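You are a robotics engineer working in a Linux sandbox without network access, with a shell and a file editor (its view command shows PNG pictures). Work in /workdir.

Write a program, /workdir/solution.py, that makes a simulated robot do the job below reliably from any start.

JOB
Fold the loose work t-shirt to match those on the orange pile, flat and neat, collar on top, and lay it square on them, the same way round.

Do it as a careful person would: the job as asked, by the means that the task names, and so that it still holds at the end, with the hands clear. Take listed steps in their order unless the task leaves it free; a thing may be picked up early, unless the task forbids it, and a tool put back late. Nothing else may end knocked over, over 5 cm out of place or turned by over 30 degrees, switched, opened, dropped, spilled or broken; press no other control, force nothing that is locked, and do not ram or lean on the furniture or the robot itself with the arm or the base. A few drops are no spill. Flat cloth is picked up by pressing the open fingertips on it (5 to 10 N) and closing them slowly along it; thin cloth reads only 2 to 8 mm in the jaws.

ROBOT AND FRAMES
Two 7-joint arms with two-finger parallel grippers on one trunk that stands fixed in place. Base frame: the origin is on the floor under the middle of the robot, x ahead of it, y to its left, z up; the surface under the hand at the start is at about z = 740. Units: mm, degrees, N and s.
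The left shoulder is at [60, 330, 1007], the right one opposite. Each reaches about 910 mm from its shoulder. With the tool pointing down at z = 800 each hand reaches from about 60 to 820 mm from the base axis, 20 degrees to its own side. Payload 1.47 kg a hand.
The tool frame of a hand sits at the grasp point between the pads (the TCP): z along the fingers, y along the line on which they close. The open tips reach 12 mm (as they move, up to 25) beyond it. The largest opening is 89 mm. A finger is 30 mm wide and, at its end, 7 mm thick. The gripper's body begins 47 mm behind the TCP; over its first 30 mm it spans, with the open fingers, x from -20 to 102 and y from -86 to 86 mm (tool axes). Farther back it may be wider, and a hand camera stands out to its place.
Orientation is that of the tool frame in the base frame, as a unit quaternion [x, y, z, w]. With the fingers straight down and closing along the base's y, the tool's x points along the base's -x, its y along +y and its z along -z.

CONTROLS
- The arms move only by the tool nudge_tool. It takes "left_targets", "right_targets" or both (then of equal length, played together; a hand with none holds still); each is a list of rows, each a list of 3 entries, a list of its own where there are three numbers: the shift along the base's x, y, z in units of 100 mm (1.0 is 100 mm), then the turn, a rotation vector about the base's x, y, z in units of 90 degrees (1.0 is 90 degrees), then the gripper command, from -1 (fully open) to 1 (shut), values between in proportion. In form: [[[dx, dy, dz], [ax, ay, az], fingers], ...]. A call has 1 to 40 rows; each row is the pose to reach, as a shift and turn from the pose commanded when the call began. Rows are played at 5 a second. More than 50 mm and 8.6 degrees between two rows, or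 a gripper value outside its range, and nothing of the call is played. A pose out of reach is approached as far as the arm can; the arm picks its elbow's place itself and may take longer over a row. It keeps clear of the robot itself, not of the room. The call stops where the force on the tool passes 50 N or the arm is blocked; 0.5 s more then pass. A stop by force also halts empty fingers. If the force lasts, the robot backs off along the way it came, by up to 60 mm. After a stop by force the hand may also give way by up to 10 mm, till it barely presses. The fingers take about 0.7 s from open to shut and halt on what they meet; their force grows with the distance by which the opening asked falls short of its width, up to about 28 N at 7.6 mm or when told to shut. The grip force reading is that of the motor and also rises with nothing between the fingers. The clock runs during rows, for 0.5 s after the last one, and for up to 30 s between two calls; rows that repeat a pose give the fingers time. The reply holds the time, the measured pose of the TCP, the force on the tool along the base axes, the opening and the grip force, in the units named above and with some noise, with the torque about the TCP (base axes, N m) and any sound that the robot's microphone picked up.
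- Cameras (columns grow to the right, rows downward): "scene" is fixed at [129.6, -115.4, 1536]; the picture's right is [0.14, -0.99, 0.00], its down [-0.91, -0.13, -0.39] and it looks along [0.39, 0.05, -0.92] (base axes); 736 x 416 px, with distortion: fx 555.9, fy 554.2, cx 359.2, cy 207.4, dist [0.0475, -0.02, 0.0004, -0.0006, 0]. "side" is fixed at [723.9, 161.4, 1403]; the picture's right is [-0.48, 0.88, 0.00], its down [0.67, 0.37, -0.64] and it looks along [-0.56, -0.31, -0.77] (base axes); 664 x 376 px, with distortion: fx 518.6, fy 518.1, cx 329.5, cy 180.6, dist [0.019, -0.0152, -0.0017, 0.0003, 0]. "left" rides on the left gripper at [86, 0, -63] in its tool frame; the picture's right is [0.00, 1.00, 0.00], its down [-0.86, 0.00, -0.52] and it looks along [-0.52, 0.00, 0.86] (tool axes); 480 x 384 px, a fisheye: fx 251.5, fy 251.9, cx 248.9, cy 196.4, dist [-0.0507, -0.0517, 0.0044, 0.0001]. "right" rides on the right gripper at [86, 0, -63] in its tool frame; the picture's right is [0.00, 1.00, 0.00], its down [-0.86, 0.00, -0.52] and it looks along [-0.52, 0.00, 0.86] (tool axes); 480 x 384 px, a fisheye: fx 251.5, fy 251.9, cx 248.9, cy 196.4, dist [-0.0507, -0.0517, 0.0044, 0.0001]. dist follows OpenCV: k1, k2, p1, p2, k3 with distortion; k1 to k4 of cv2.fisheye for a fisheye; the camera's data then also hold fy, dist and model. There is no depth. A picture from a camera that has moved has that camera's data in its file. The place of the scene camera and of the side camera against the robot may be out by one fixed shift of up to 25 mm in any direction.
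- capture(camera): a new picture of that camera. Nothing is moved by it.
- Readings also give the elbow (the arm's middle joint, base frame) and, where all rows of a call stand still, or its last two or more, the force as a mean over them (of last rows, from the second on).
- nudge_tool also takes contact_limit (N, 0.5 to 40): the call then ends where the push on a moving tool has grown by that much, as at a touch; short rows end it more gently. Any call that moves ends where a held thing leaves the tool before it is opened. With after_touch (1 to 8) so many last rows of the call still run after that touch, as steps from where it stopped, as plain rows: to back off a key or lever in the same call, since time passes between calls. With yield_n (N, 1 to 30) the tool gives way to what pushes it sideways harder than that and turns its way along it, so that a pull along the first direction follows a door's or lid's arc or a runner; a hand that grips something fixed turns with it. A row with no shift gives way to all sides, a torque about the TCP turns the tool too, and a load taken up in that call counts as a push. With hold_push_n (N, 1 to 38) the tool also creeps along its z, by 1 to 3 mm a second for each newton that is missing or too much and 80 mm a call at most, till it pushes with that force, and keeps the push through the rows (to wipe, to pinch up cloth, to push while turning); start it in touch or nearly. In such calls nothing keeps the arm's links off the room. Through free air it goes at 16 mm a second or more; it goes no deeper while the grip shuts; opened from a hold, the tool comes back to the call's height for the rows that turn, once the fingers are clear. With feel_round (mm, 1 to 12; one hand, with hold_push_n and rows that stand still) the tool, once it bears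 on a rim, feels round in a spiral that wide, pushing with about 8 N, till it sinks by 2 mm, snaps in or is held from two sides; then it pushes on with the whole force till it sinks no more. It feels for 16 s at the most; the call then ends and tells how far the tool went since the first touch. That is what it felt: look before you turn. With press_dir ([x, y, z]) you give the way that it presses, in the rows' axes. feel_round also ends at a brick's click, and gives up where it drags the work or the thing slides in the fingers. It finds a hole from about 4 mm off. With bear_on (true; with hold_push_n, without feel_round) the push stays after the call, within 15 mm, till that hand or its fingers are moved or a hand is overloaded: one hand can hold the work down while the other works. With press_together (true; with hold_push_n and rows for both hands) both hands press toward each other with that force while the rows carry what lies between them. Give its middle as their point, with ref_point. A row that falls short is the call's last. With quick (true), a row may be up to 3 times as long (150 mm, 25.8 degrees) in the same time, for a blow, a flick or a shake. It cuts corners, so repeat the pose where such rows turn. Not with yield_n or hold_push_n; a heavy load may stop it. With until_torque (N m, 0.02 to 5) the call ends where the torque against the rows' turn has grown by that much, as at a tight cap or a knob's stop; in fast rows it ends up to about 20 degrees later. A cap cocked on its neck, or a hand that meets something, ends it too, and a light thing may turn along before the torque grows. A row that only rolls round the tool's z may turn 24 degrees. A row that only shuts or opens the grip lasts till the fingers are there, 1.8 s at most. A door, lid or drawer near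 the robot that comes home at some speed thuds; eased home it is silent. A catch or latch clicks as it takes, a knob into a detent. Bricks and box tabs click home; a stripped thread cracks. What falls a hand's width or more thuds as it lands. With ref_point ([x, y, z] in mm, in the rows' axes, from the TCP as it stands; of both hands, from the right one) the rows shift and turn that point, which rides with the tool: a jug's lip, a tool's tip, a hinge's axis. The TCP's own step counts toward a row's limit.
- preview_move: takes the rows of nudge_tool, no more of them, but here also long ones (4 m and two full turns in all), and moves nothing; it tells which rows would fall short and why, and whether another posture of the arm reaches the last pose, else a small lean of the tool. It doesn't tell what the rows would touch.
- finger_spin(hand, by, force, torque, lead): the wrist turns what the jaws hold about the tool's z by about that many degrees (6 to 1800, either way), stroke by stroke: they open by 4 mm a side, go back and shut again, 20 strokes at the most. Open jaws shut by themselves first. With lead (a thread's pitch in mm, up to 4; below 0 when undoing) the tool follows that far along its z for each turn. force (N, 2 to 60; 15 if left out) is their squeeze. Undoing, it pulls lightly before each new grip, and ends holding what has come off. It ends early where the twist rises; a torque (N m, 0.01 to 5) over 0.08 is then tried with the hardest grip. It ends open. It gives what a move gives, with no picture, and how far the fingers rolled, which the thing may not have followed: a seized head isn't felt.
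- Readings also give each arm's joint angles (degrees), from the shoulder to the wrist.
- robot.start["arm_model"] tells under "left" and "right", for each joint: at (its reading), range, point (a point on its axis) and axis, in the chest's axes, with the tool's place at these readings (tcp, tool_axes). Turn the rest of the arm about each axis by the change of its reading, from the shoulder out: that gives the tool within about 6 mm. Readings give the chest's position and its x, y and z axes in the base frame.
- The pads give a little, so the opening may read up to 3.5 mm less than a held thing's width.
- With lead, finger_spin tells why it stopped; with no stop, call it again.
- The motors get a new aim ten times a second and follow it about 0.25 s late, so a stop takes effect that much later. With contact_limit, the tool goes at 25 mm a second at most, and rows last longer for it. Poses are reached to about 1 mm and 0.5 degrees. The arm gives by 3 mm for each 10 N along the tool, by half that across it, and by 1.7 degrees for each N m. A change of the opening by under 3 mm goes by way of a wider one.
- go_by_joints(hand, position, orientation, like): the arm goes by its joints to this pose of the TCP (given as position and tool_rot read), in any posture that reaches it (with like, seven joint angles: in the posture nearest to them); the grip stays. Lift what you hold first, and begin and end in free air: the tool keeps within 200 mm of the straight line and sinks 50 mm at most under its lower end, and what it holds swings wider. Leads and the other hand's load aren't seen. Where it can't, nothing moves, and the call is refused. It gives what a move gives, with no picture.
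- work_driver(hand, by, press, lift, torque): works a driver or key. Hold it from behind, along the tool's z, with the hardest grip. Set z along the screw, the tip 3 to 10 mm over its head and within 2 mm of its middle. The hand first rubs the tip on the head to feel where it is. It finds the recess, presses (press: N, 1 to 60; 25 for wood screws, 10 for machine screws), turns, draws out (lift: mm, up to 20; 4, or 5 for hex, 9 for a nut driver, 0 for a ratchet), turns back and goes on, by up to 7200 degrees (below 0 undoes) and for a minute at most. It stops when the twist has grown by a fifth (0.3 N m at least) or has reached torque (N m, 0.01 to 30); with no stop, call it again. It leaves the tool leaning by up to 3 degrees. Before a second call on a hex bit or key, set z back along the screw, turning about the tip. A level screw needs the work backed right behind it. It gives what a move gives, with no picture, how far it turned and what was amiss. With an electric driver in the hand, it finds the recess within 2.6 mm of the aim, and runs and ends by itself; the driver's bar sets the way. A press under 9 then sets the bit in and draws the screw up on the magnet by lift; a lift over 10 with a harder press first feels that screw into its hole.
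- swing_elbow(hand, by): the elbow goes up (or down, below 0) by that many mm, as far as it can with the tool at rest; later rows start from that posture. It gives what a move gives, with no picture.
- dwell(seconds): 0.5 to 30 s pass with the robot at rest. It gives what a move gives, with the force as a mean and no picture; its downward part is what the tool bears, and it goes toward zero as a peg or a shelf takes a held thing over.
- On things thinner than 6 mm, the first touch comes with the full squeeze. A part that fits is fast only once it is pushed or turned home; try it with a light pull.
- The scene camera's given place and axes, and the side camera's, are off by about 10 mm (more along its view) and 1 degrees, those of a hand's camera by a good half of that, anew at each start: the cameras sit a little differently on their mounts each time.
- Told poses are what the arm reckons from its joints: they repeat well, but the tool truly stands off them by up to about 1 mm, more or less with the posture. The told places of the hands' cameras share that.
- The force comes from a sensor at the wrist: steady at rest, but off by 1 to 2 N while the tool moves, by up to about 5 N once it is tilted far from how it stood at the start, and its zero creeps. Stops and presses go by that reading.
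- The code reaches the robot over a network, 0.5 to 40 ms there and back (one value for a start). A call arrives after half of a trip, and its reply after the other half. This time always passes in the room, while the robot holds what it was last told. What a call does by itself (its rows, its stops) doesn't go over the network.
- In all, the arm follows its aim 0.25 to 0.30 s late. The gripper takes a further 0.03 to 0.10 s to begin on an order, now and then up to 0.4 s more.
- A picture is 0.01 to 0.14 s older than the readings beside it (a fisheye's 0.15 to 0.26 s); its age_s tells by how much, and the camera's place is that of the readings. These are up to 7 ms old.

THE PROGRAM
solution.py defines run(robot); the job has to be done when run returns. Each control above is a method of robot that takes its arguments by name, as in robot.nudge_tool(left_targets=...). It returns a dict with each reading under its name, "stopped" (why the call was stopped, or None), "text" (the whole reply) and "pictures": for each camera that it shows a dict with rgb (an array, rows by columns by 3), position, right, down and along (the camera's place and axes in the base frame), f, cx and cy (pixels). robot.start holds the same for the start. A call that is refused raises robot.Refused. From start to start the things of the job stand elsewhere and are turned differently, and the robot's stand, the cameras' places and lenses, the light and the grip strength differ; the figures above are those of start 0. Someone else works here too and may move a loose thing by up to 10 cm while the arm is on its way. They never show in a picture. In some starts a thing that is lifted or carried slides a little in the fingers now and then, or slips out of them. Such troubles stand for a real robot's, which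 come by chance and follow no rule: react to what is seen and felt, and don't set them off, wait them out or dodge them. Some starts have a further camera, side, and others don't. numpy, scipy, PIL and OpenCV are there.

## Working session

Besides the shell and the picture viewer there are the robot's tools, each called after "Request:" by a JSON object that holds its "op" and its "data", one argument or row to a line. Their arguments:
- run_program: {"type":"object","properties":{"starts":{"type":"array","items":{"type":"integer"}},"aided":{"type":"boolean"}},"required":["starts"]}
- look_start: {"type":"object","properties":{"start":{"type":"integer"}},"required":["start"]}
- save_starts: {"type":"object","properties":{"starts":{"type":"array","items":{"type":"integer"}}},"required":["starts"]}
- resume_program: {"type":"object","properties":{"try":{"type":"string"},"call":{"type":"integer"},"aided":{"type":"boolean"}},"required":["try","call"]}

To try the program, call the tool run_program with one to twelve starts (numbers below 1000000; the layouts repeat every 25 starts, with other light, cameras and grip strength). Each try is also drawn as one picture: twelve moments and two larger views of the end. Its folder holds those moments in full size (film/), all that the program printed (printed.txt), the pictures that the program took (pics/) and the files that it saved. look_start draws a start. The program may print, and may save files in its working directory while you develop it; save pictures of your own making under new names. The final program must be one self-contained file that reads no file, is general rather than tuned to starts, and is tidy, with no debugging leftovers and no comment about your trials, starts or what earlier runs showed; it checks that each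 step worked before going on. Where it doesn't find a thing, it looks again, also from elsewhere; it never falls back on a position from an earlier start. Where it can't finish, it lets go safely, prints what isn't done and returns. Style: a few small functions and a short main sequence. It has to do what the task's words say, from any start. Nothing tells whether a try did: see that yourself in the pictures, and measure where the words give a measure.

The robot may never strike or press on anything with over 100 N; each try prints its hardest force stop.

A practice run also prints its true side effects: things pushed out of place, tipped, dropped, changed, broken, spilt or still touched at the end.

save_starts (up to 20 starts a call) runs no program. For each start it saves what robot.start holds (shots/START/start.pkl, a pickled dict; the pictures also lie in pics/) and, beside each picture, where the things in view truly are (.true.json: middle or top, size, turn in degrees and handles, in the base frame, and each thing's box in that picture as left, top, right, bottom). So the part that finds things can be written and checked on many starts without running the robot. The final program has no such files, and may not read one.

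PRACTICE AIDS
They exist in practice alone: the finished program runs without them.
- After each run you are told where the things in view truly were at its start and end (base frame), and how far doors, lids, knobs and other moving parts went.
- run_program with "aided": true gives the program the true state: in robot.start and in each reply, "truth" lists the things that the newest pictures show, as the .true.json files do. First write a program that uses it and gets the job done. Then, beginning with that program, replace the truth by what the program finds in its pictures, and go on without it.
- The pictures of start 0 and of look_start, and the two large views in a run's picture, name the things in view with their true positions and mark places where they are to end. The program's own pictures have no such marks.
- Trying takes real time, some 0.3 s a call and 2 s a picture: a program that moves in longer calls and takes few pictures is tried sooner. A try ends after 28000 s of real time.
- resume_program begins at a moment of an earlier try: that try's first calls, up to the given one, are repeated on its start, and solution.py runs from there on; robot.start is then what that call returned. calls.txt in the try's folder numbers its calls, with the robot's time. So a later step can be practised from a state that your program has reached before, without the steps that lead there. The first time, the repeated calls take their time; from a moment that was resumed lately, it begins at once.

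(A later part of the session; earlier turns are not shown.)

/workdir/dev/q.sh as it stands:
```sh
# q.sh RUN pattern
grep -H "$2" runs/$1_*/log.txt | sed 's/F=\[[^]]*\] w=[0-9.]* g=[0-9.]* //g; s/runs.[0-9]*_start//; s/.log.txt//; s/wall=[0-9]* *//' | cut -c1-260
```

View /workdir/dev/m.png

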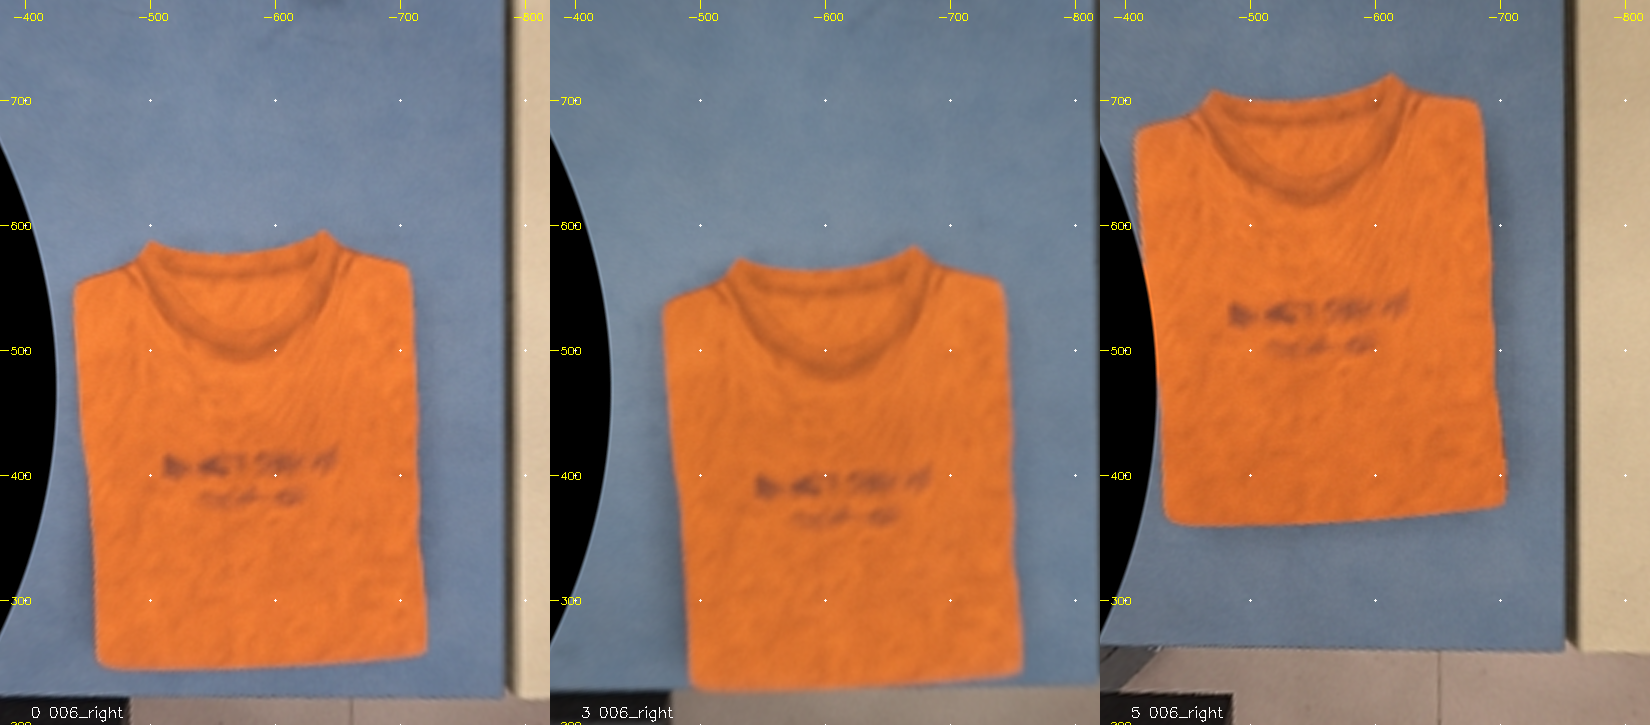

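Request:
{"op": "run_program", "data": {
  "starts": [0,1,2,3,4,5,6,7,8,9,19,22],
  "aided": true
}}

```text
start 0: the program ran to its end; ended at 116 s after 67 calls; force stops 0; side effects: none; picture: runs/011_start0/film.png
truly, at the start (base frame, mm): loose work t-shirt middle [455.0, 51.0, 744.0], its own corners (two of the hem, then the upper outer ends) [[474.0, 364.0, 747.0], [642.0, -100.0, 746.0], [534.0, -328.0, 741.0], [531.0, 395.0, 741.0]], the middle of its top edge [664.0, 34.0, 742.0], 64% lying open
truly, at the end (base frame, mm): loose work t-shirt middle [400.0, -566.0, 801.0], its own corners (two of the hem, then the upper outer ends) [[432.0, -421.0, 751.0], [458.0, -722.0, 793.0], [524.0, -639.0, 801.0], [445.0, -384.0, 741.0]], the middle of its top edge [604.0, -577.0, 801.0], 38% lying open; folded orange t-shirt middle [428.0, -577.0, 789.0], turned -87.0 degrees; folded orange t-shirt middle [437.0, -577.0, 769.0], turned -86.0 degrees; folded orange t-shirt middle [442.0, -574.0, 749.0], turned -88.0 degrees

start 1: the program ran to its end; ended at 109 s after 63 calls; force stops 0; side effects: none; picture: runs/011_start1/film.png
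truly, at the start (base frame, mm): loose work t-shirt middle [454.0, 44.0, 744.0], its own corners (two of the hem, then the upper outer ends) [[427.0, 357.0, 747.0], [662.0, -78.0, 746.0], [589.0, -320.0, 741.0], [478.0, 396.0, 741.0]], the middle of its top edge [664.0, 58.0, 742.0], 64% lying open
truly, at the end (base frame, mm): loose work t-shirt middle [484.0, -577.0, 810.0], its own corners (two of the hem, then the upper outer ends) [[551.0, -423.0, 742.0], [612.0, -665.0, 801.0], [580.0, -604.0, 802.0], [572.0, -490.0, 802.0]], the middle of its top edge [666.0, -517.0, 800.0], 32% lying open; folded orange t-shirt middle [534.0, -583.0, 789.0], turned -77.0 degrees; folded orange t-shirt middle [547.0, -578.0, 749.0], turned -79.0 degrees
crashed

start 2: the program ran to its end; ended at 110 s after 67 calls; force stops 0; side effects: none; picture: runs/011_start2/film.png
truly, at the start (base frame, mm): loose work t-shirt middle [451.0, 65.0, 744.0], its own corners (two of the hem, then the upper outer ends) [[474.0, 378.0, 747.0], [637.0, -88.0, 746.0], [526.0, -315.0, 741.0], [531.0, 409.0, 741.0]], the middle of its top edge [660.0, 46.0, 742.0], 64% lying open
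truly, at the end (base frame, mm): loose work t-shirt middle [429.0, -543.0, 809.0], its own corners (two of the hem, then the upper outer ends) [[572.0, -413.0, 752.0], [483.0, -621.0, 800.0], [527.0, -588.0, 812.0], [562.0, -473.0, 807.0]], the middle of its top edge [607.0, -570.0, 800.0], 31% lying open; folded orange t-shirt middle [461.0, -570.0, 789.0], turned -99.0 degrees; folded orange t-shirt middle [475.0, -576.0, 749.0], turned -101.0 degrees

start 3: the program ran to its end; ended at 118 s after 67 calls; force stops 0; side effects: none; picture: runs/011_start3/film.png
truly, at the start (base frame, mm): loose work t-shirt middle [468.0, 4.0, 744.0], its own corners (two of the hem, then the upper outer ends) [[448.0, 318.0, 747.0], [672.0, -122.0, 746.0], [593.0, -362.0, 741.0], [501.0, 356.0, 741.0]], the middle of its top edge [677.0, 13.0, 742.0], 64% lying open
truly, at the end (base frame, mm): loose work t-shirt middle [368.0, -609.0, 809.0], its own corners (two of the hem, then the upper outer ends) [[424.0, -439.0, 742.0], [455.0, -739.0, 800.0], [483.0, -651.0, 805.0], [461.0, -534.0, 802.0]], the middle of its top edge [550.0, -570.0, 800.0], 34% lying open; folded orange t-shirt middle [402.0, -623.0, 789.0], turned -87.0 degrees; folded orange t-shirt middle [417.0, -620.0, 749.0], turned -89.0 degrees

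start 4: the program ran to its end; ended at 122 s after 67 calls; force stops 0; side effects: none; picture: runs/011_start4/film.png
truly, at the start (base frame, mm): loose work t-shirt middle [478.0, 41.0, 744.0], its own corners (two of the hem, then the upper outer ends) [[474.0, 355.0, 747.0], [676.0, -96.0, 746.0], [584.0, -332.0, 741.0], [529.0, 390.0, 741.0]], the middle of its top edge [687.0, 39.0, 742.0], 64% lying open
truly, at the end (base frame, mm): loose work t-shirt middle [412.0, -572.0, 809.0], its own corners (two of the hem, then the upper outer ends) [[521.0, -449.0, 748.0], [467.0, -694.0, 803.0], [500.0, -609.0, 802.0], [525.0, -503.0, 800.0]], the middle of its top edge [606.0, -570.0, 800.0], 33% lying open; folded orange t-shirt middle [460.0, -599.0, 789.0], turned -96.0 degrees; folded orange t-shirt middle [469.0, -611.0, 769.0], turned -95.0 degrees; folded orange t-shirt middle [475.0, -608.0, 749.0], turned -98.0 degrees

start 5: the program ran to its end; ended at 110 s after 63 calls; force stops 0; side effects: none; picture: runs/011_start5/film.png
truly, at the start (base frame, mm): loose work t-shirt middle [509.0, 132.0, 744.0], its own corners (two of the hem, then the upper outer ends) [[560.0, 442.0, 747.0], [680.0, -38.0, 746.0], [548.0, -254.0, 741.0], [620.0, 467.0, 741.0]], the middle of its top edge [715.0, 93.0, 742.0], 64% lying open
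truly, at the end (base frame, mm): loose work t-shirt middle [498.0, -532.0, 810.0], its own corners (two of the hem, then the upper outer ends) [[571.0, -380.0, 742.0], [587.0, -635.0, 800.0], [578.0, -539.0, 805.0], [588.0, -452.0, 812.0]], the middle of its top edge [684.0, -522.0, 800.0], 32% lying open; folded orange t-shirt middle [548.0, -547.0, 789.0], turned -86.0 degrees; folded orange t-shirt middle [557.0, -546.0, 769.0], turned -85.0 degrees; folded orange t-shirt middle [563.0, -543.0, 749.0], turned -87.0 degrees
crashed

start 6: the program ran to its end; ended at 119 s after 67 calls; force stops 0; side effects: none; picture: runs/011_start6/film.png
truly, at the start (base frame, mm): loose work t-shirt middle [465.0, 151.0, 744.0], its own corners (two of the hem, then the upper outer ends) [[439.0, 464.0, 747.0], [671.0, 28.0, 746.0], [596.0, -213.0, 741.0], [492.0, 503.0, 741.0]], the middle of its top edge [674.0, 164.0, 742.0], 64% lying open
truly, at the end (base frame, mm): loose work t-shirt middle [480.0, -455.0, 810.0], its own corners (two of the hem, then the upper outer ends) [[556.0, -323.0, 742.0], [526.0, -563.0, 800.0], [589.0, -475.0, 806.0], [598.0, -397.0, 800.0]], the middle of its top edge [672.0, -446.0, 800.0], 33% lying open; folded orange t-shirt middle [517.0, -470.0, 789.0], turned -92.0 degrees; folded orange t-shirt middle [527.0, -477.0, 769.0], turned -91.0 degrees; folded orange t-shirt middle [533.0, -475.0, 749.0], turned -94.0 degrees

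start 7: the program ran to its end; ended at 118 s after 67 calls; force stops 0; side effects: none; picture: runs/011_start7/film.png
truly, at the start (base frame, mm): loose work t-shirt middle [483.0, 162.0, 744.0], its own corners (two of the hem, then the upper outer ends) [[555.0, 467.0, 747.0], [642.0, -19.0, 746.0], [497.0, -226.0, 741.0], [616.0, 488.0, 741.0]], the middle of its top edge [686.0, 110.0, 742.0], 63% lying open
truly, at the end (base frame, mm): loose work t-shirt middle [472.0, -480.0, 811.0], its own corners (two of the hem, then the upper outer ends) [[578.0, -349.0, 742.0], [552.0, -597.0, 800.0], [579.0, -525.0, 804.0], [585.0, -414.0, 800.0]], the middle of its top edge [647.0, -473.0, 800.0], 30% lying open; folded orange t-shirt middle [515.0, -501.0, 789.0], turned -95.0 degrees; folded orange t-shirt middle [524.0, -512.0, 769.0], turned -94.0 degrees; folded orange t-shirt middle [530.0, -509.0, 749.0], turned -97.0 degrees

start 8: the program ran to its end; ended at 116 s after 67 calls; force stops 0; side effects: none; picture: runs/011_start8/film.png
truly, at the start (base frame, mm): loose work t-shirt middle [496.0, 30.0, 744.0], its own corners (two of the hem, then the upper outer ends) [[505.0, 343.0, 747.0], [689.0, -115.0, 746.0], [588.0, -347.0, 741.0], [561.0, 376.0, 741.0]], the middle of its top edge [706.0, 20.0, 742.0], 64% lying open; folded orange t-shirt middle [456.0, -574.0, 789.0], turned -83.0 degrees; folded orange t-shirt middle [465.0, -573.0, 769.0], turned -82.0 degrees; folded orange t-shirt middle [470.0, -565.0, 749.0], turned -84.0 degrees
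truly, at the end (base frame, mm): loose work t-shirt middle [439.0, -561.0, 804.0], its own corners (two of the hem, then the upper outer ends) [[445.0, -432.0, 747.0], [539.0, -711.0, 775.0], [555.0, -635.0, 803.0], [470.0, -394.0, 741.0]], the middle of its top edge [654.0, -534.0, 794.0], 38% lying open; folded orange t-shirt middle [456.0, -574.0, 789.0], turned -83.0 degrees; folded orange t-shirt middle [470.0, -565.0, 749.0], turned -84.0 degrees

start 9: the program ran to its end; ended at 113 s after 67 calls; force stops 0; side effects: none; picture: runs/011_start9/film.png
truly, at the start (base frame, mm): loose work t-shirt middle [484.0, 118.0, 744.0], its own corners (two of the hem, then the upper outer ends) [[503.0, 431.0, 746.0], [671.0, -33.0, 746.0], [563.0, -262.0, 741.0], [560.0, 462.0, 741.0]], the middle of its top edge [693.0, 101.0, 742.0], 64% lying open
truly, at the end (base frame, mm): loose work t-shirt middle [499.0, -476.0, 811.0], its own corners (two of the hem, then the upper outer ends) [[613.0, -323.0, 789.0], [625.0, -579.0, 806.0], [601.0, -493.0, 800.0], [594.0, -429.0, 800.0]], the middle of its top edge [681.0, -444.0, 800.0], 32% lying open; folded orange t-shirt middle [555.0, -486.0, 789.0], turned -84.0 degrees; folded orange t-shirt middle [564.0, -484.0, 769.0], turned -83.0 degrees; folded orange t-shirt middle [569.0, -479.0, 749.0], turned -86.0 degrees

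start 19: the program ran to its end; ended at 105 s after 63 calls; force stops 0; side effects: none; picture: runs/011_start19/film.png
truly, at the start (base frame, mm): loose work t-shirt middle [486.0, 44.0, 744.0], its own corners (two of the hem, then the upper outer ends) [[508.0, 357.0, 746.0], [672.0, -109.0, 746.0], [562.0, -336.0, 741.0], [565.0, 388.0, 741.0]], the middle of its top edge [695.0, 25.0, 742.0], 64% lying open
truly, at the end (base frame, mm): loose work t-shirt middle [508.0, -572.0, 809.0], its own corners (two of the hem, then the upper outer ends) [[572.0, -412.0, 746.0], [565.0, -667.0, 800.0], [628.0, -592.0, 800.0], [597.0, -472.0, 801.0]], the middle of its top edge [699.0, -522.0, 800.0], 34% lying open; folded orange t-shirt middle [551.0, -582.0, 789.0], turned -78.0 degrees; folded orange t-shirt middle [564.0, -576.0, 749.0], turned -80.0 degrees
crashed

start 22: the program ran to its end; ended at 121 s after 67 calls; force stops 0; side effects: none; picture: runs/011_start22/film.png
truly, at the start (base frame, mm): loose work t-shirt middle [458.0, -18.0, 744.0], its own corners (two of the hem, then the upper outer ends) [[469.0, 296.0, 747.0], [648.0, -165.0, 746.0], [545.0, -396.0, 741.0], [526.0, 328.0, 741.0]], the middle of its top edge [667.0, -31.0, 742.0], 64% lying open
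truly, at the end (base frame, mm): loose work t-shirt middle [367.0, -623.0, 809.0], its own corners (two of the hem, then the upper outer ends) [[494.0, -482.0, 742.0], [419.0, -730.0, 800.0], [450.0, -652.0, 804.0], [504.0, -518.0, 799.0]], the middle of its top edge [545.0, -626.0, 800.0], 30% lying open; folded orange t-shirt middle [421.0, -656.0, 789.0], turned -96.0 degrees; folded orange t-shirt middle [431.0, -668.0, 769.0], turned -95.0 degrees; folded orange t-shirt middle [436.0, -665.0, 749.0], turned -98.0 degrees
```

```bash
cd /workdir; sh dev/q.sh 011 "TROUBLE\|^pile\|Error\|seen"; grep -H "^pinch\|^half\|^laid" runs/011*/log.txt | sed 's/q=\[[^]]*\]//g; s/runs.[0-9]*_start//; s/.log.txt//' | cut -c1-200; ls runs/011_start0/pics/*.png | xargs -n1 basename | tr '\n' ' '
```

```text
0:pile seen [[412.7, -576.9, 3.9, 342.9, 264.8, 2.5], [434.0, -574.3, 2.1, 345.3, 266.4, 3.3]]
0:strip seen [[429.7, 41.0, -91.6, 700.5, 291.5, -1.6], [427.8, 53.3, -91.4, 700.7, 290.1, -1.8]]
0:pile [ 428. -577.] 3.0 NL [ 244.91680688 -446.45334607] 798.1691700915716 tilt 10 far 364.59036419558277
0:end seen [[413.2, -570.5, 1.9, 375.0, 340.2, 4.9], [429.1, -563.9, 0.5, 372.8, 339.1, 5.4]]
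1:pile seen [[537.5, -588.8, 13.6, 348.7, 268.7, 3.2], [524.8, -583.5, 13.9, 347.0, 267.9, 2.5]]
1:strip seen [[442.0, 51.9, -92.0, 699.3, 288.7, -1.2], [422.6, 44.0, -92.2, 700.3, 289.0, -0.9]]
1:pile [ 534. -583.] 13.0 NL [ 333.14622845 -495.39915521] 869.4208575492132 tilt 15 far 370.2555335193891
19:pile seen [[558.3, -583.6, 12.1, 349.4, 270.2, 3.5], [541.0, -584.2, 12.4, 350.5, 270.8, 2.4]]
19:strip seen [[428.7, 45.9, -91.7, 682.5, 278.7, -2.6], [424.6, 43.0, -91.8, 685.1, 278.8, -2.7]]
19:pile [ 551. -582.] 12.0 NL [ 351.85653153 -491.61688681] 871.9142983575371 tilt 18 far 372.30392831744547
2:pile seen [[455.6, -562.7, -8.7, 352.4, 272.1, 3.0], [456.7, -579.7, -10.1, 350.9, 271.6, 3.0]]
2:strip seen [[430.7, 39.8, -91.2, 712.8, 293.2, -2.9], [419.0, 53.0, -92.2, 714.3, 292.7, -3.1]]
2:pile [ 461. -570.] -9.0 NL [ 309.27622885 -402.87442292] 774.1082340636924 tilt 22 far 373.4471726840171
2:end seen [[442.9, -542.4, -5.9, 370.8, 312.2, -2.5], [445.1, -558.9, -6.8, 369.4, 312.1, -2.4]]
22:pile seen [[416.7, -655.9, -5.3, 351.6, 271.7, 3.1], [418.7, -659.2, -5.3, 351.6, 272.2, 2.9]]
22:strip seen [[427.2, 38.9, -91.8, 705.1, 282.8, -2.0], [425.3, 43.4, -93.5, 707.7, 283.4, -2.6]]
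22:pile [ 421. -656.] -6.0 NL [ 259.74371986 -506.49910671] 860.0164586536088 tilt 27 far 372.3178923077421
22:end seen [[398.2, -630.6, -3.1, 378.3, 312.9, 3.0], [400.3, -634.5, -3.9, 381.1, 314.2, 2.2]]
3:pile seen [[395.2, -618.5, 3.6, 348.9, 270.4, 2.3], [396.7, -637.2, 3.5, 349.2, 270.1, 2.9]]
3:strip seen [[441.8, 41.4, -92.0, 702.2, 278.7, -2.2], [421.6, 53.3, -92.1, 702.7, 278.6, -2.4]]
3:pile [ 402. -623.] 3.0 NL [ 219.67400408 -506.90152934] 851.9976275720227 tilt 15 far 370.2555335193891
3:end seen [[387.0, -602.6, 8.9, 368.6, 327.6, -0.2], [384.0, -623.2, 9.4, 371.4, 327.9, 0.7]]
4:pile seen [[444.9, -596.5, -6.3, 345.8, 267.1, 2.4], [465.6, -601.9, -7.2, 345.0, 267.1, 3.0]]
4:strip seen [[430.5, 46.1, -91.6, 698.8, 292.1, -1.8], [429.0, 49.4, -91.9, 698.6, 291.3, -2.0]]
4:pile [ 460. -599.] -6.0 NL [ 299.58356873 -441.50847849] 807.8524734019095 tilt 21 far 373.33186392651254
4:end seen [[428.8, -574.0, -3.8, 376.6, 316.9, 1.0], [446.7, -578.7, -4.7, 377.1, 317.9, 2.0]]
5:pile seen [[547.5, -565.1, 3.8, 359.1, 277.7, 2.9], [550.4, -541.2, 4.7, 355.0, 275.4, 3.2]]
5:strip seen [[428.3, 44.3, -90.8, 704.9, 288.7, 0.3], [437.8, 53.7, -91.9, 703.4, 288.9, -0.4]]
5:pile [ 548. -547.] 4.0 NL [ 363.29043553 -428.59348076] 816.9756161263998 tilt 18 far 372.30392831744547
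6:pile seen [[508.0, -466.6, -1.3, 349.5, 269.7, 3.0], [520.1, -471.5, -2.9, 349.5, 270.1, 3.1]]
6:strip seen [[427.1, 48.1, -91.6, 678.5, 274.0, -3.4], [426.7, 43.5, -91.4, 680.8, 274.5, -2.9]]
6:pile [ 517. -470.] -2.0 NL [ 345.69603414 -332.45108554] 721.4316770539435 tilt 12 far 367.1922940401025
6:end seen [[495.6, -460.4, -3.2, 373.7, 319.8, 1.2], [512.5, -460.1, -4.7, 375.4, 319.1, 1.0]]
7:pile seen [[509.5, -508.7, -4.5, 343.1, 265.2, 3.1], [513.0, -496.7, -4.5, 342.7, 264.8, 2.7]]
7:strip seen [[428.8, 59.4, -91.4, 717.0, 279.8, -1.9], [429.6, 43.3, -91.2, 720.1, 278.9, -1.4]]
7:pile [ 515. -501.] -5.0 NL [ 350.68099383 -359.8013036 ] 748.5461098884177 tilt 18 far 372.30392831744547
7:end seen [[495.8, -492.0, -4.6, 360.7, 303.0, -5.0], [497.8, -483.7, -5.2, 363.0, 303.0, -5.0]]
8:pile seen [[459.0, -578.0, 7.9, 350.8, 271.7, 3.1], [445.5, -577.6, 5.9, 351.1, 272.1, 2.6]]
8:strip seen [[426.5, 49.8, -91.5, 689.9, 284.0, -2.7], [429.5, 45.2, -92.1, 690.5, 283.8, -2.6]]
8:pile [ 456. -574.] 7.0 NL [ 263.89471233 -453.59757903] 809.6901997499057 tilt 9 far 363.12260600607556
8:end seen [[460.5, -563.0, 13.0, 402.9, 336.9, -9.3], [448.8, -563.7, 10.8, 402.4, 337.1, -9.7]]
9:pile seen [[548.9, -479.0, 6.3, 349.8, 270.3, 2.8], [555.2, -497.5, 5.6, 351.9, 271.2, 3.0]]
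9:strip seen [[437.7, 51.7, -91.9, 700.5, 285.0, -2.9], [418.6, 36.9, -91.6, 700.2, 284.6, -2.5]]
9:pile [ 555. -486.] 6.0 NL [ 367.24561282 -383.38824561] 776.7384730878531 tilt 13 far 368.32567312207885
9:end seen [[528.7, -468.6, 4.5, 382.6, 314.6, -2.4], [531.5, -486.8, 3.7, 383.2, 313.4, -2.7]]
0:pinch t=37.2 wall=110  | l p=[602, 12, 769] F=[-0.6, 0.4, 2.8] w=3.3 g=3.3  | r p=[500, -400, 1025] F=[0.0, -0.1, 0.1] w=88.8 g=0.1 
0:pinch t=47.4 wall=236  | l p=[333, 13, 1050] F=[0.1, 0.0, -0.5] w=3.3 g=3.5  | r p=[638, -103, 767] F=[0.1, -0.3, 5.0] w=4.1 g=27.1 
0:pinch t=88.4 wall=785  | l p=[573, 62, 768] F=[0.3, 0.3, 6.4] w=2.2 g=21.9  | r p=[289, 72, 769] F=[-0.3, -0.1, 7.0] w=8.9 g=3.2 
0:half t=92.5 wall=918  | l p=[567, 65, 1162] F=[0.0, 0.1, -0.5] w=1.9 g=21.9  | r p=[286, 67, 1162] F=[0.3, 0.2, -0.5] w=3.3 g=19.1 
0:laid t=105.5 wall=1204  | l p=[246, -436, 836] F=[-0.2, 1.1, 0.5] w=1.9 g=21.6  | r p=[260, -728, 839] F=[0.6, -0.3, 1.4] w=2.2 g=16.7 
1:pinch t=38.4 wall=118  | l p=[601, 35, 768] F=[-0.2, -0.2, 2.7] w=3.2 g=4.2  | r p=[500, -400, 1025] F=[-0.4, -0.3, -0.3] w=88.8 g=0.1 
1:pinch t=47.7 wall=239  | l p=[341, -12, 1050] F=[0.2, -0.2, -0.8] w=3.2 g=4.6  | r p=[658, -81, 766] F=[-1.2, 0.6, 5.0] w=4.0 g=28.0 
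1:pinch t=87.2 wall=676  | l p=[567, 62, 768] F=[-0.3, -0.8, 6.9] w=8.0 g=5.7  | r p=[302, 73, 769] F=[-0.2, -0.1, 7.9] w=8.0 g=3.9 
1:half t=90.4 wall=793  | l p=[560, 64, 1160] F=[0.2, -0.4, -1.6] w=7.2 g=3.0  | r p=[299, 70, 1161] F=[-0.1, -0.3, -1.3] w=4.5 g=27.8 
1:laid t=103.6 wall=1219  | l p=[329, -478, 832] F=[0.0, -0.7, 0.9] w=4.5 g=27.8  | r p=[392, -752, 840] F=[-0.6, 0.0, 1.1] w=4.0 g=26.5 
19:pinch t=34.9 wall=113  | l p=[631, 8, 769] F=[-0.1, -0.1, 2.7] w=3.1 g=5.3  | r p=[500, -400, 1025] F=[0.5, 0.0, 0.1] w=88.7 g=0.0 
19:pinch t=43.4 wall=222  | l p=[365, 6, 1050] F=[0.4, 0.1, -0.6] w=3.1 g=4.3  | r p=[667, -110, 768] F=[-0.2, 0.5, 5.4] w=4.1 g=22.9 
19:pinch t=81.2 wall=771  | l p=[561, 67, 770] F=[0.2, -0.1, 4.9] w=5.4 g=17.2  | r p=[297, 76, 770] F=[0.1, -0.5, 5.1] w=7.5 g=3.1 
19:half t=85.2 wall=994  | l p=[555, 68, 1164] F=[0.2, -0.1, -0.7] w=5.4 g=17.0  | r p=[296, 74, 1163] F=[0.4, -0.3, -1.1] w=4.1 g=22.5 
19:laid t=99.3 wall=1449  | l p=[346, -475, 832] F=[-0.2, -0.6, 0.6] w=3.7 g=22.5  | r p=[396, -749, 838] F=[-0.2, -0.7, 0.5] w=3.1 g=21.7 
2:pinch t=36.0 wall=120  | l p=[597, 24, 769] F=[-0.5, 0.0, 2.6] w=3.6 g=8.9  | r p=[500, -400, 1026] F=[-0.1, 0.1, -0.2] w=88.8 g=0.0 
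2:pinch t=45.5 wall=244  | l p=[330, 29, 1051] F=[0.0, -0.2, -0.4] w=2.6 g=7.5  | r p=[632, -90, 767] F=[-0.4, 3.3, 5.7] w=4.0 g=27.8 
2:pinch t=82.9 wall=703  | l p=[570, 52, 769] F=[0.0, -0.2, 9.9] w=7.3 g=20.1  | r p=[284, 66, 768] F=[0.1, 0.1, 10.0] w=8.2 g=2.9 
2:half t=87.0 wall=899  | l p=[563, 57, 1158] F=[-0.4, -0.3, -0.5] w=6.3 g=18.1  | r p=[280, 61, 1159] F=[0.1, 0.0, -0.8] w=3.6 g=22.1 
2:laid t=100.3 wall=1414  | l p=[308, -396, 839] F=[0.1, -0.5, 0.1] w=4.0 g=27.6  | r p=[254, -683, 837] F=[0.5, 0.3, 0.7] w=2.6 g=19.8 
22:pinch t=38.7 wall=108  | l p=[603, -50, 769] F=[-0.1, -0.4, 2.2] w=3.1 g=5.4  | r p=[500, -400, 1025] F=[0.3, -0.1, -0.1] w=88.9 g=0.1 
22:pinch t=49.2 wall=234  | l p=[337, -59, 1049] F=[0.1, -0.1, -0.4] w=3.1 g=4.6  | r p=[643, -167, 767] F=[-1.0, 0.6, 5.5] w=3.9 g=28.0 
22:pinch t=91.6 wall=843  | l p=[562, 49, 769] F=[-0.4, -0.1, 8.6] w=6.0 g=13.4  | r p=[295, 66, 769] F=[0.0, -0.8, 8.0] w=5.2 g=18.5 
22:half t=94.9 wall=989  | l p=[555, 53, 1160] F=[-0.1, 0.2, -1.0] w=5.2 g=27.1  | r p=[292, 61, 1161] F=[0.2, 0.0, -0.9] w=5.2 g=17.6 
22:laid t=109.1 wall=1366  | l p=[262, -489, 832] F=[-0.1, -1.1, 0.7] w=3.9 g=28.0  | r p=[232, -771, 839] F=[0.1, 0.2, 0.7] w=4.4 g=28.3 
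3:pinch t=37.1 wall=112  | l p=[613, -8, 772] F=[-0.7, -0.7, 2.8] w=3.5 g=6.1  | r p=[499, -400, 1025] F=[0.1, -0.1, -0.3] w=88.7 g=0.1 
3:pinch t=47.6 wall=243  | l p=[352, -48, 1050] F=[-0.1, 0.1, -0.6] w=3.2 g=4.6  | r p=[667, -125, 767] F=[-0.6, 1.4, 4.7] w=4.1 g=28.1 
3:pinch t=90.0 wall=857  | l p=[562, 59, 769] F=[0.5, 0.5, 9.1] w=5.5 g=17.8  | r p=[306, 73, 770] F=[-0.4, -0.2, 11.0] w=4.9 g=3.4 
3:half t=93.3 wall=957  | l p=[555, 62, 1159] F=[0.0, -0.1, -0.8] w=5.2 g=16.6  | r p=[303, 66, 1160] F=[0.0, 0.0, -0.9] w=2.0 g=27.6 
3:laid t=106.9 wall=1318  | l p=[224, -490, 833] F=[-0.4, -0.2, 2.4] w=4.1 g=28.1  | r p=[223, -761, 838] F=[0.4, 0.9, 0.3] w=2.0 g=27.6 
4:pinch t=40.7 wall=159  | l p=[627, 12, 769] F=[-0.6, 0.1, 2.5] w=2.8 g=11.3  | r p=[500, -400, 1025] F=[-0.1, 0.1, 0.0] w=88.8 g=0.0 
4:pinch t=51.5 wall=290  | l p=[360, -5, 1050] F=[0.1, -0.1, -0.5] w=2.8 g=10.7  | r p=[671, -98, 766] F=[-0.8, 1.5, 5.7] w=4.0 g=27.3 
4:pinch t=93.7 wall=887  | l p=[574, 63, 768] F=[-0.2, 0.0, 6.2] w=7.6 g=14.7  | r p=[290, 73, 768] F=[0.0, -0.1, 6.9] w=6.4 g=14.0 
4:half t=97.0 wall=1011  | l p=[567, 64, 1161] F=[-0.2, -0.2, -0.8] w=6.8 g=12.4  | r p=[287, 70, 1161] F=[0.8, 0.1, -1.1] w=6.0 g=12.4 
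4:laid t=111.1 wall=1299  | l p=[298, -431, 837] F=[-0.2, -0.4, 0.9] w=6.0 g=11.6  | r p=[270, -722, 840] F=[-0.1, 1.2, 1.5] w=4.0 g=27.5 
5:pinch t=36.4 wall=115  | l p=[648, 87, 769] F=[-0.9, 0.0, 2.6] w=3.6 g=3.5  | r p=[500, -400, 1025] F=[-0.2, -0.3, -0.2] w=88.8 g=0.0 
5:pinch t=45.4 wall=231  | l p=[384, 106, 1050] F=[0.0, 0.1, -0.9] w=3.2 g=2.0  | r p=[674, -39, 767] F=[-0.5, -0.2, 5.4] w=4.4 g=21.6 
5:pinch t=86.7 wall=741  | l p=[568, 61, 769] F=[0.0, 0.1, 7.2] w=8.4 g=11.4  | r p=[302, 70, 769] F=[-0.2, -0.6, 6.6] w=7.6 g=10.2 
5:half t=89.8 wall=856  | l p=[561, 65, 1161] F=[0.2, -0.3, -0.9] w=8.4 g=9.9  | r p=[299, 67, 1161] F=[0.0, -0.1, -1.1] w=7.2 g=10.0 
5:laid t=104.2 wall=1208  | l p=[359, -418, 837] F=[0.7, -0.5, 2.1] w=6.4 g=6.6  | r p=[371, -693, 836] F=[0.1, 1.0, 1.1] w=6.4 g=8.2 
6:pinch t=35.7 wall=103  | l p=[614, 132, 769] F=[0.0, 0.1, 2.5] w=4.8 g=3.9  | r p=[500, -400, 1025] F=[-0.1, 0.0, 0.1] w=88.8 g=0.2 
6:pinch t=49.9 wall=274  | l p=[350, 98, 1050] F=[0.0, 0.2, -0.1] w=2.2 g=28.2  | r p=[666, 25, 767] F=[-0.4, -0.5, 4.9] w=4.1 g=27.7 
6:pinch t=92.7 wall=938  | l p=[563, 70, 768] F=[-0.2, -0.5, 10.7] w=7.0 g=10.2  | r p=[296, 82, 769] F=[0.4, -0.7, 9.9] w=6.3 g=9.1 
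6:half t=96.0 wall=1040  | l p=[556, 74, 1159] F=[0.4, -0.1, -0.4] w=6.7 g=8.8  | r p=[292, 75, 1160] F=[0.1, 0.0, -0.5] w=5.9 g=7.9 
6:laid t=109.0 wall=1404  | l p=[345, -331, 840] F=[0.2, 0.4, 0.9] w=4.4 g=28.5  | r p=[336, -597, 840] F=[0.7, 0.0, 1.1] w=4.1 g=28.2 
7:pinch t=39.6 wall=89  | l p=[618, 108, 770] F=[-0.7, 0.1, 2.7] w=3.1 g=6.4  | r p=[500, -400, 1025] F=[-0.1, -0.2, -0.1] w=88.8 g=0.0 
7:pinch t=48.7 wall=205  | l p=[357, 145, 1050] F=[-0.1, 0.1, -0.4] w=2.7 g=6.1  | r p=[637, -18, 767] F=[-0.7, 0.6, 5.3] w=4.0 g=27.8 
7:pinch t=89.2 wall=757  | l p=[560, 56, 769] F=[-0.1, -0.6, 9.1] w=6.7 g=12.6  | r p=[303, 66, 769] F=[-0.1, 0.1, 9.3] w=6.7 g=17.6 
7:half t=92.4 wall=929  | l p=[552, 61, 1159] F=[-0.2, 0.0, -1.0] w=6.7 g=12.2  | r p=[300, 61, 1160] F=[0.0, -0.1, -0.8] w=6.7 g=16.4 
7:laid t=106.0 wall=1297  | l p=[349, -355, 839] F=[-0.7, 0.0, 1.6] w=6.1 g=11.6  | r p=[317, -613, 837] F=[0.4, 0.6, 2.1] w=5.2 g=27.9 
8:pinch t=37.2 wall=131  | l p=[642, 0, 768] F=[-0.4, -0.4, 2.4] w=4.1 g=2.8  | r p=[500, -400, 1025] F=[-0.3, 0.0, 0.0] w=88.7 g=0.1 
8:pinch t=50.4 wall=309  | l p=[377, -12, 1049] F=[-0.1, -0.3, -0.8] w=2.4 g=25.6  | r p=[683, -117, 767] F=[0.2, 0.6, 4.8] w=4.8 g=6.8 
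8:pinch t=90.4 wall=691  | l p=[575, 66, 767] F=[0.2, -0.1, 6.8] w=2.4 g=25.3  | r p=[285, 78, 769] F=[-0.1, 0.2, 7.2] w=8.3 g=3.5 
8:half t=93.6 wall=801  | l p=[568, 69, 1160] F=[-0.1, -0.3, -1.1] w=2.4 g=25.7  | r p=[283, 74, 1162] F=[0.0, 0.0, -0.4] w=2.4 g=18.9 
8:laid t=106.0 wall=1093  | l p=[264, -442, 837] F=[0.6, -0.2, -0.1] w=2.4 g=25.9  | r p=[289, -740, 836] F=[-0.2, 0.1, 0.5] w=2.0 g=17.6 
9:pinch t=34.0 wall=63  | l p=[628, 83, 769] F=[0.0, -0.4, 2.6] w=2.3 g=28.0  | r p=[500, -400, 1025] F=[0.0, 0.0, 0.0] w=88.8 g=0.0 
9:pinch t=44.9 wall=196  | l p=[364, 80, 1049] F=[0.4, 0.0, -0.2] w=2.3 g=27.9  | r p=[667, -34, 767] F=[0.1, 0.3, 4.7] w=4.3 g=27.5 
9:pinch t=86.7 wall=652  | l p=[554, 58, 770] F=[-0.6, -0.6, 10.8] w=8.2 g=16.9  | r p=[307, 70, 770] F=[0.1, 0.8, 10.6] w=8.2 g=13.0 
9:half t=89.9 wall=747  | l p=[547, 62, 1157] F=[0.2, 0.0, -1.2] w=8.2 g=16.4  | r p=[304, 63, 1159] F=[0.2, 0.4, -0.8] w=8.2 g=12.3 
9:laid t=102.6 wall=1142  | l p=[364, -377, 838] F=[0.7, 0.2, 1.2] w=7.3 g=14.0  | r p=[393, -627, 840] F=[-0.6, 0.6, 1.7] w=7.3 g=9.7 
000_left.png 000_right.png 000_scene.png 000_side.png 005_right.png 007_right.png 010_right.png 013_left.png 016_left.png 024_left.png 025_right.png 032_left.png 033_right.png 044_left.png 047_left.png 055_left.png 056_right.png 058_side.png 059_left.png 060_right.png 063_side.png 064_scene.png 065_left.png 066_right.png 068_left.png 069_right.png 072_left.png 073_right.png 080_right.png 082_right.png 
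```

```bash
cd /workdir; python dev/ov.py 11 4 1.25 805 150 760 -860 -280 right:-1
```

```text
(no output)
```

View /workdir/dev/m.png

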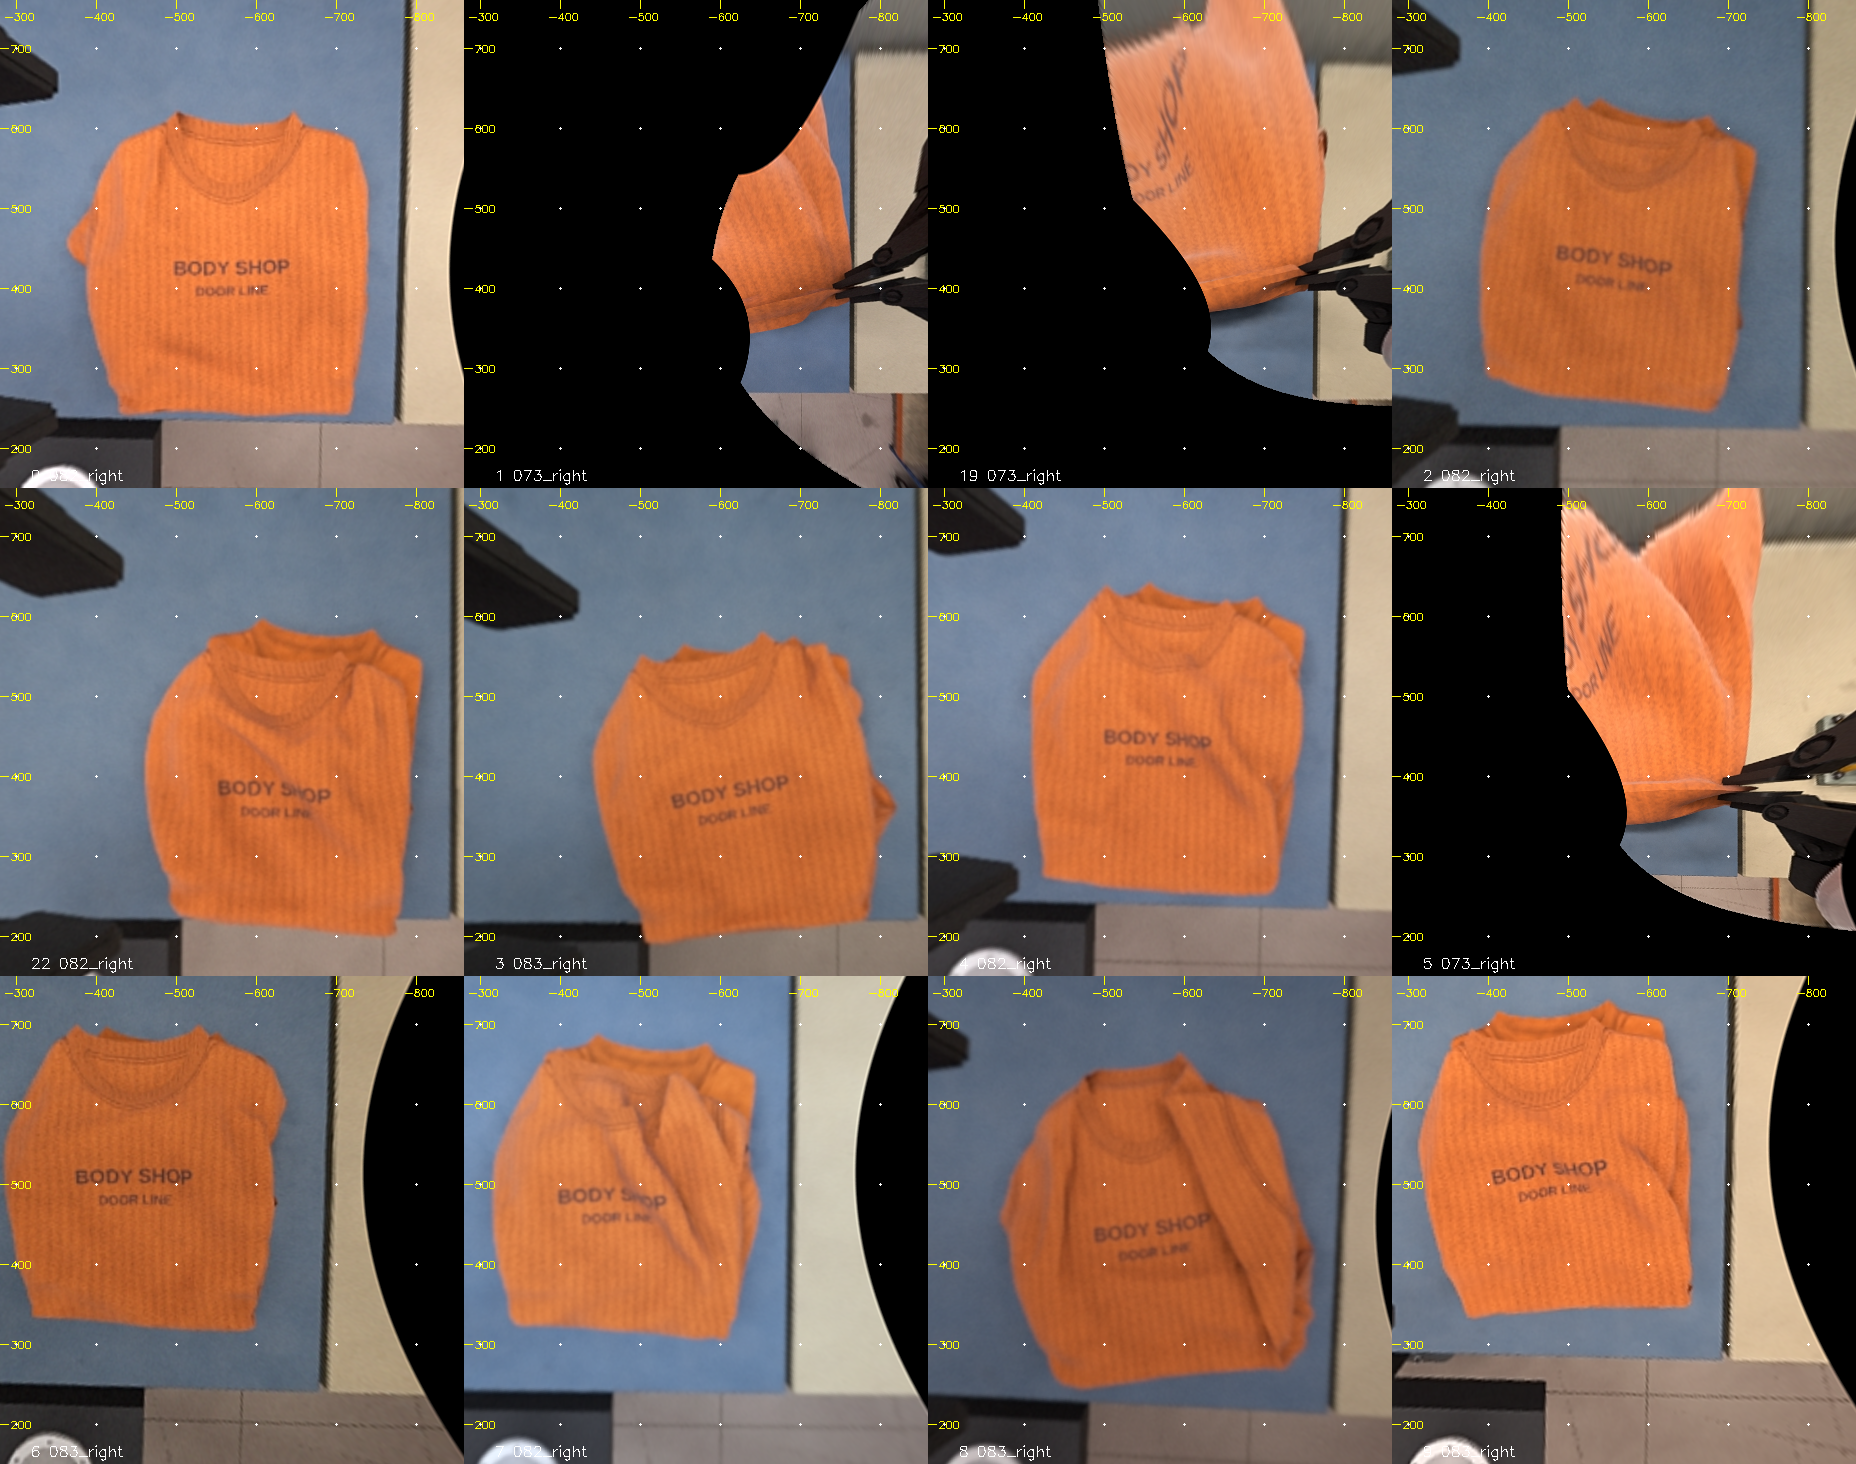

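```bash
cd /workdir; tail -4 runs/011_start1/log.txt | cut -c1-300; python - <<'EOF'
import glob,cv2,numpy as np
rows=[]
for s in (2,4,5,6,9,22):
    d=f'runs/011_start{s}/pics'
    sd=sorted(glob.glob(d+'/*side.png')); sc=sorted(glob.glob(d+'/*scene.png')); r=sorted(glob.glob(d+'/*right.png'))
    k=int(sc[-1].split('/')[-1][:3])
    fs=[sd[-2],sd[-1],sc[-1]]+[f for f in r if int(f.split('/')[-1][:3])>k][:2]
    ims=[]
    for f in fs:
        im=cv2.imread(f); im=cv2.resize(im,(int(im.shape[1]*255/im.shape[0]),255),interpolation=cv2.INTER_AREA); cv2.putText(im,f'{s} '+f.split('/')[-1][:-4],(4,16),0,0.55,(0,255,255),2); ims.append(im)
    rows.append(np.hstack(ims))
w=max(r.shape[1] for r in rows)
cv2.imwrite('dev/m.png',np.vstack([np.pad(r,((0,0),(0,w-r.shape[1]),(0,0))) for r in rows]))
EOF
```

```text
Refused: it found no way there; nothing moved
```

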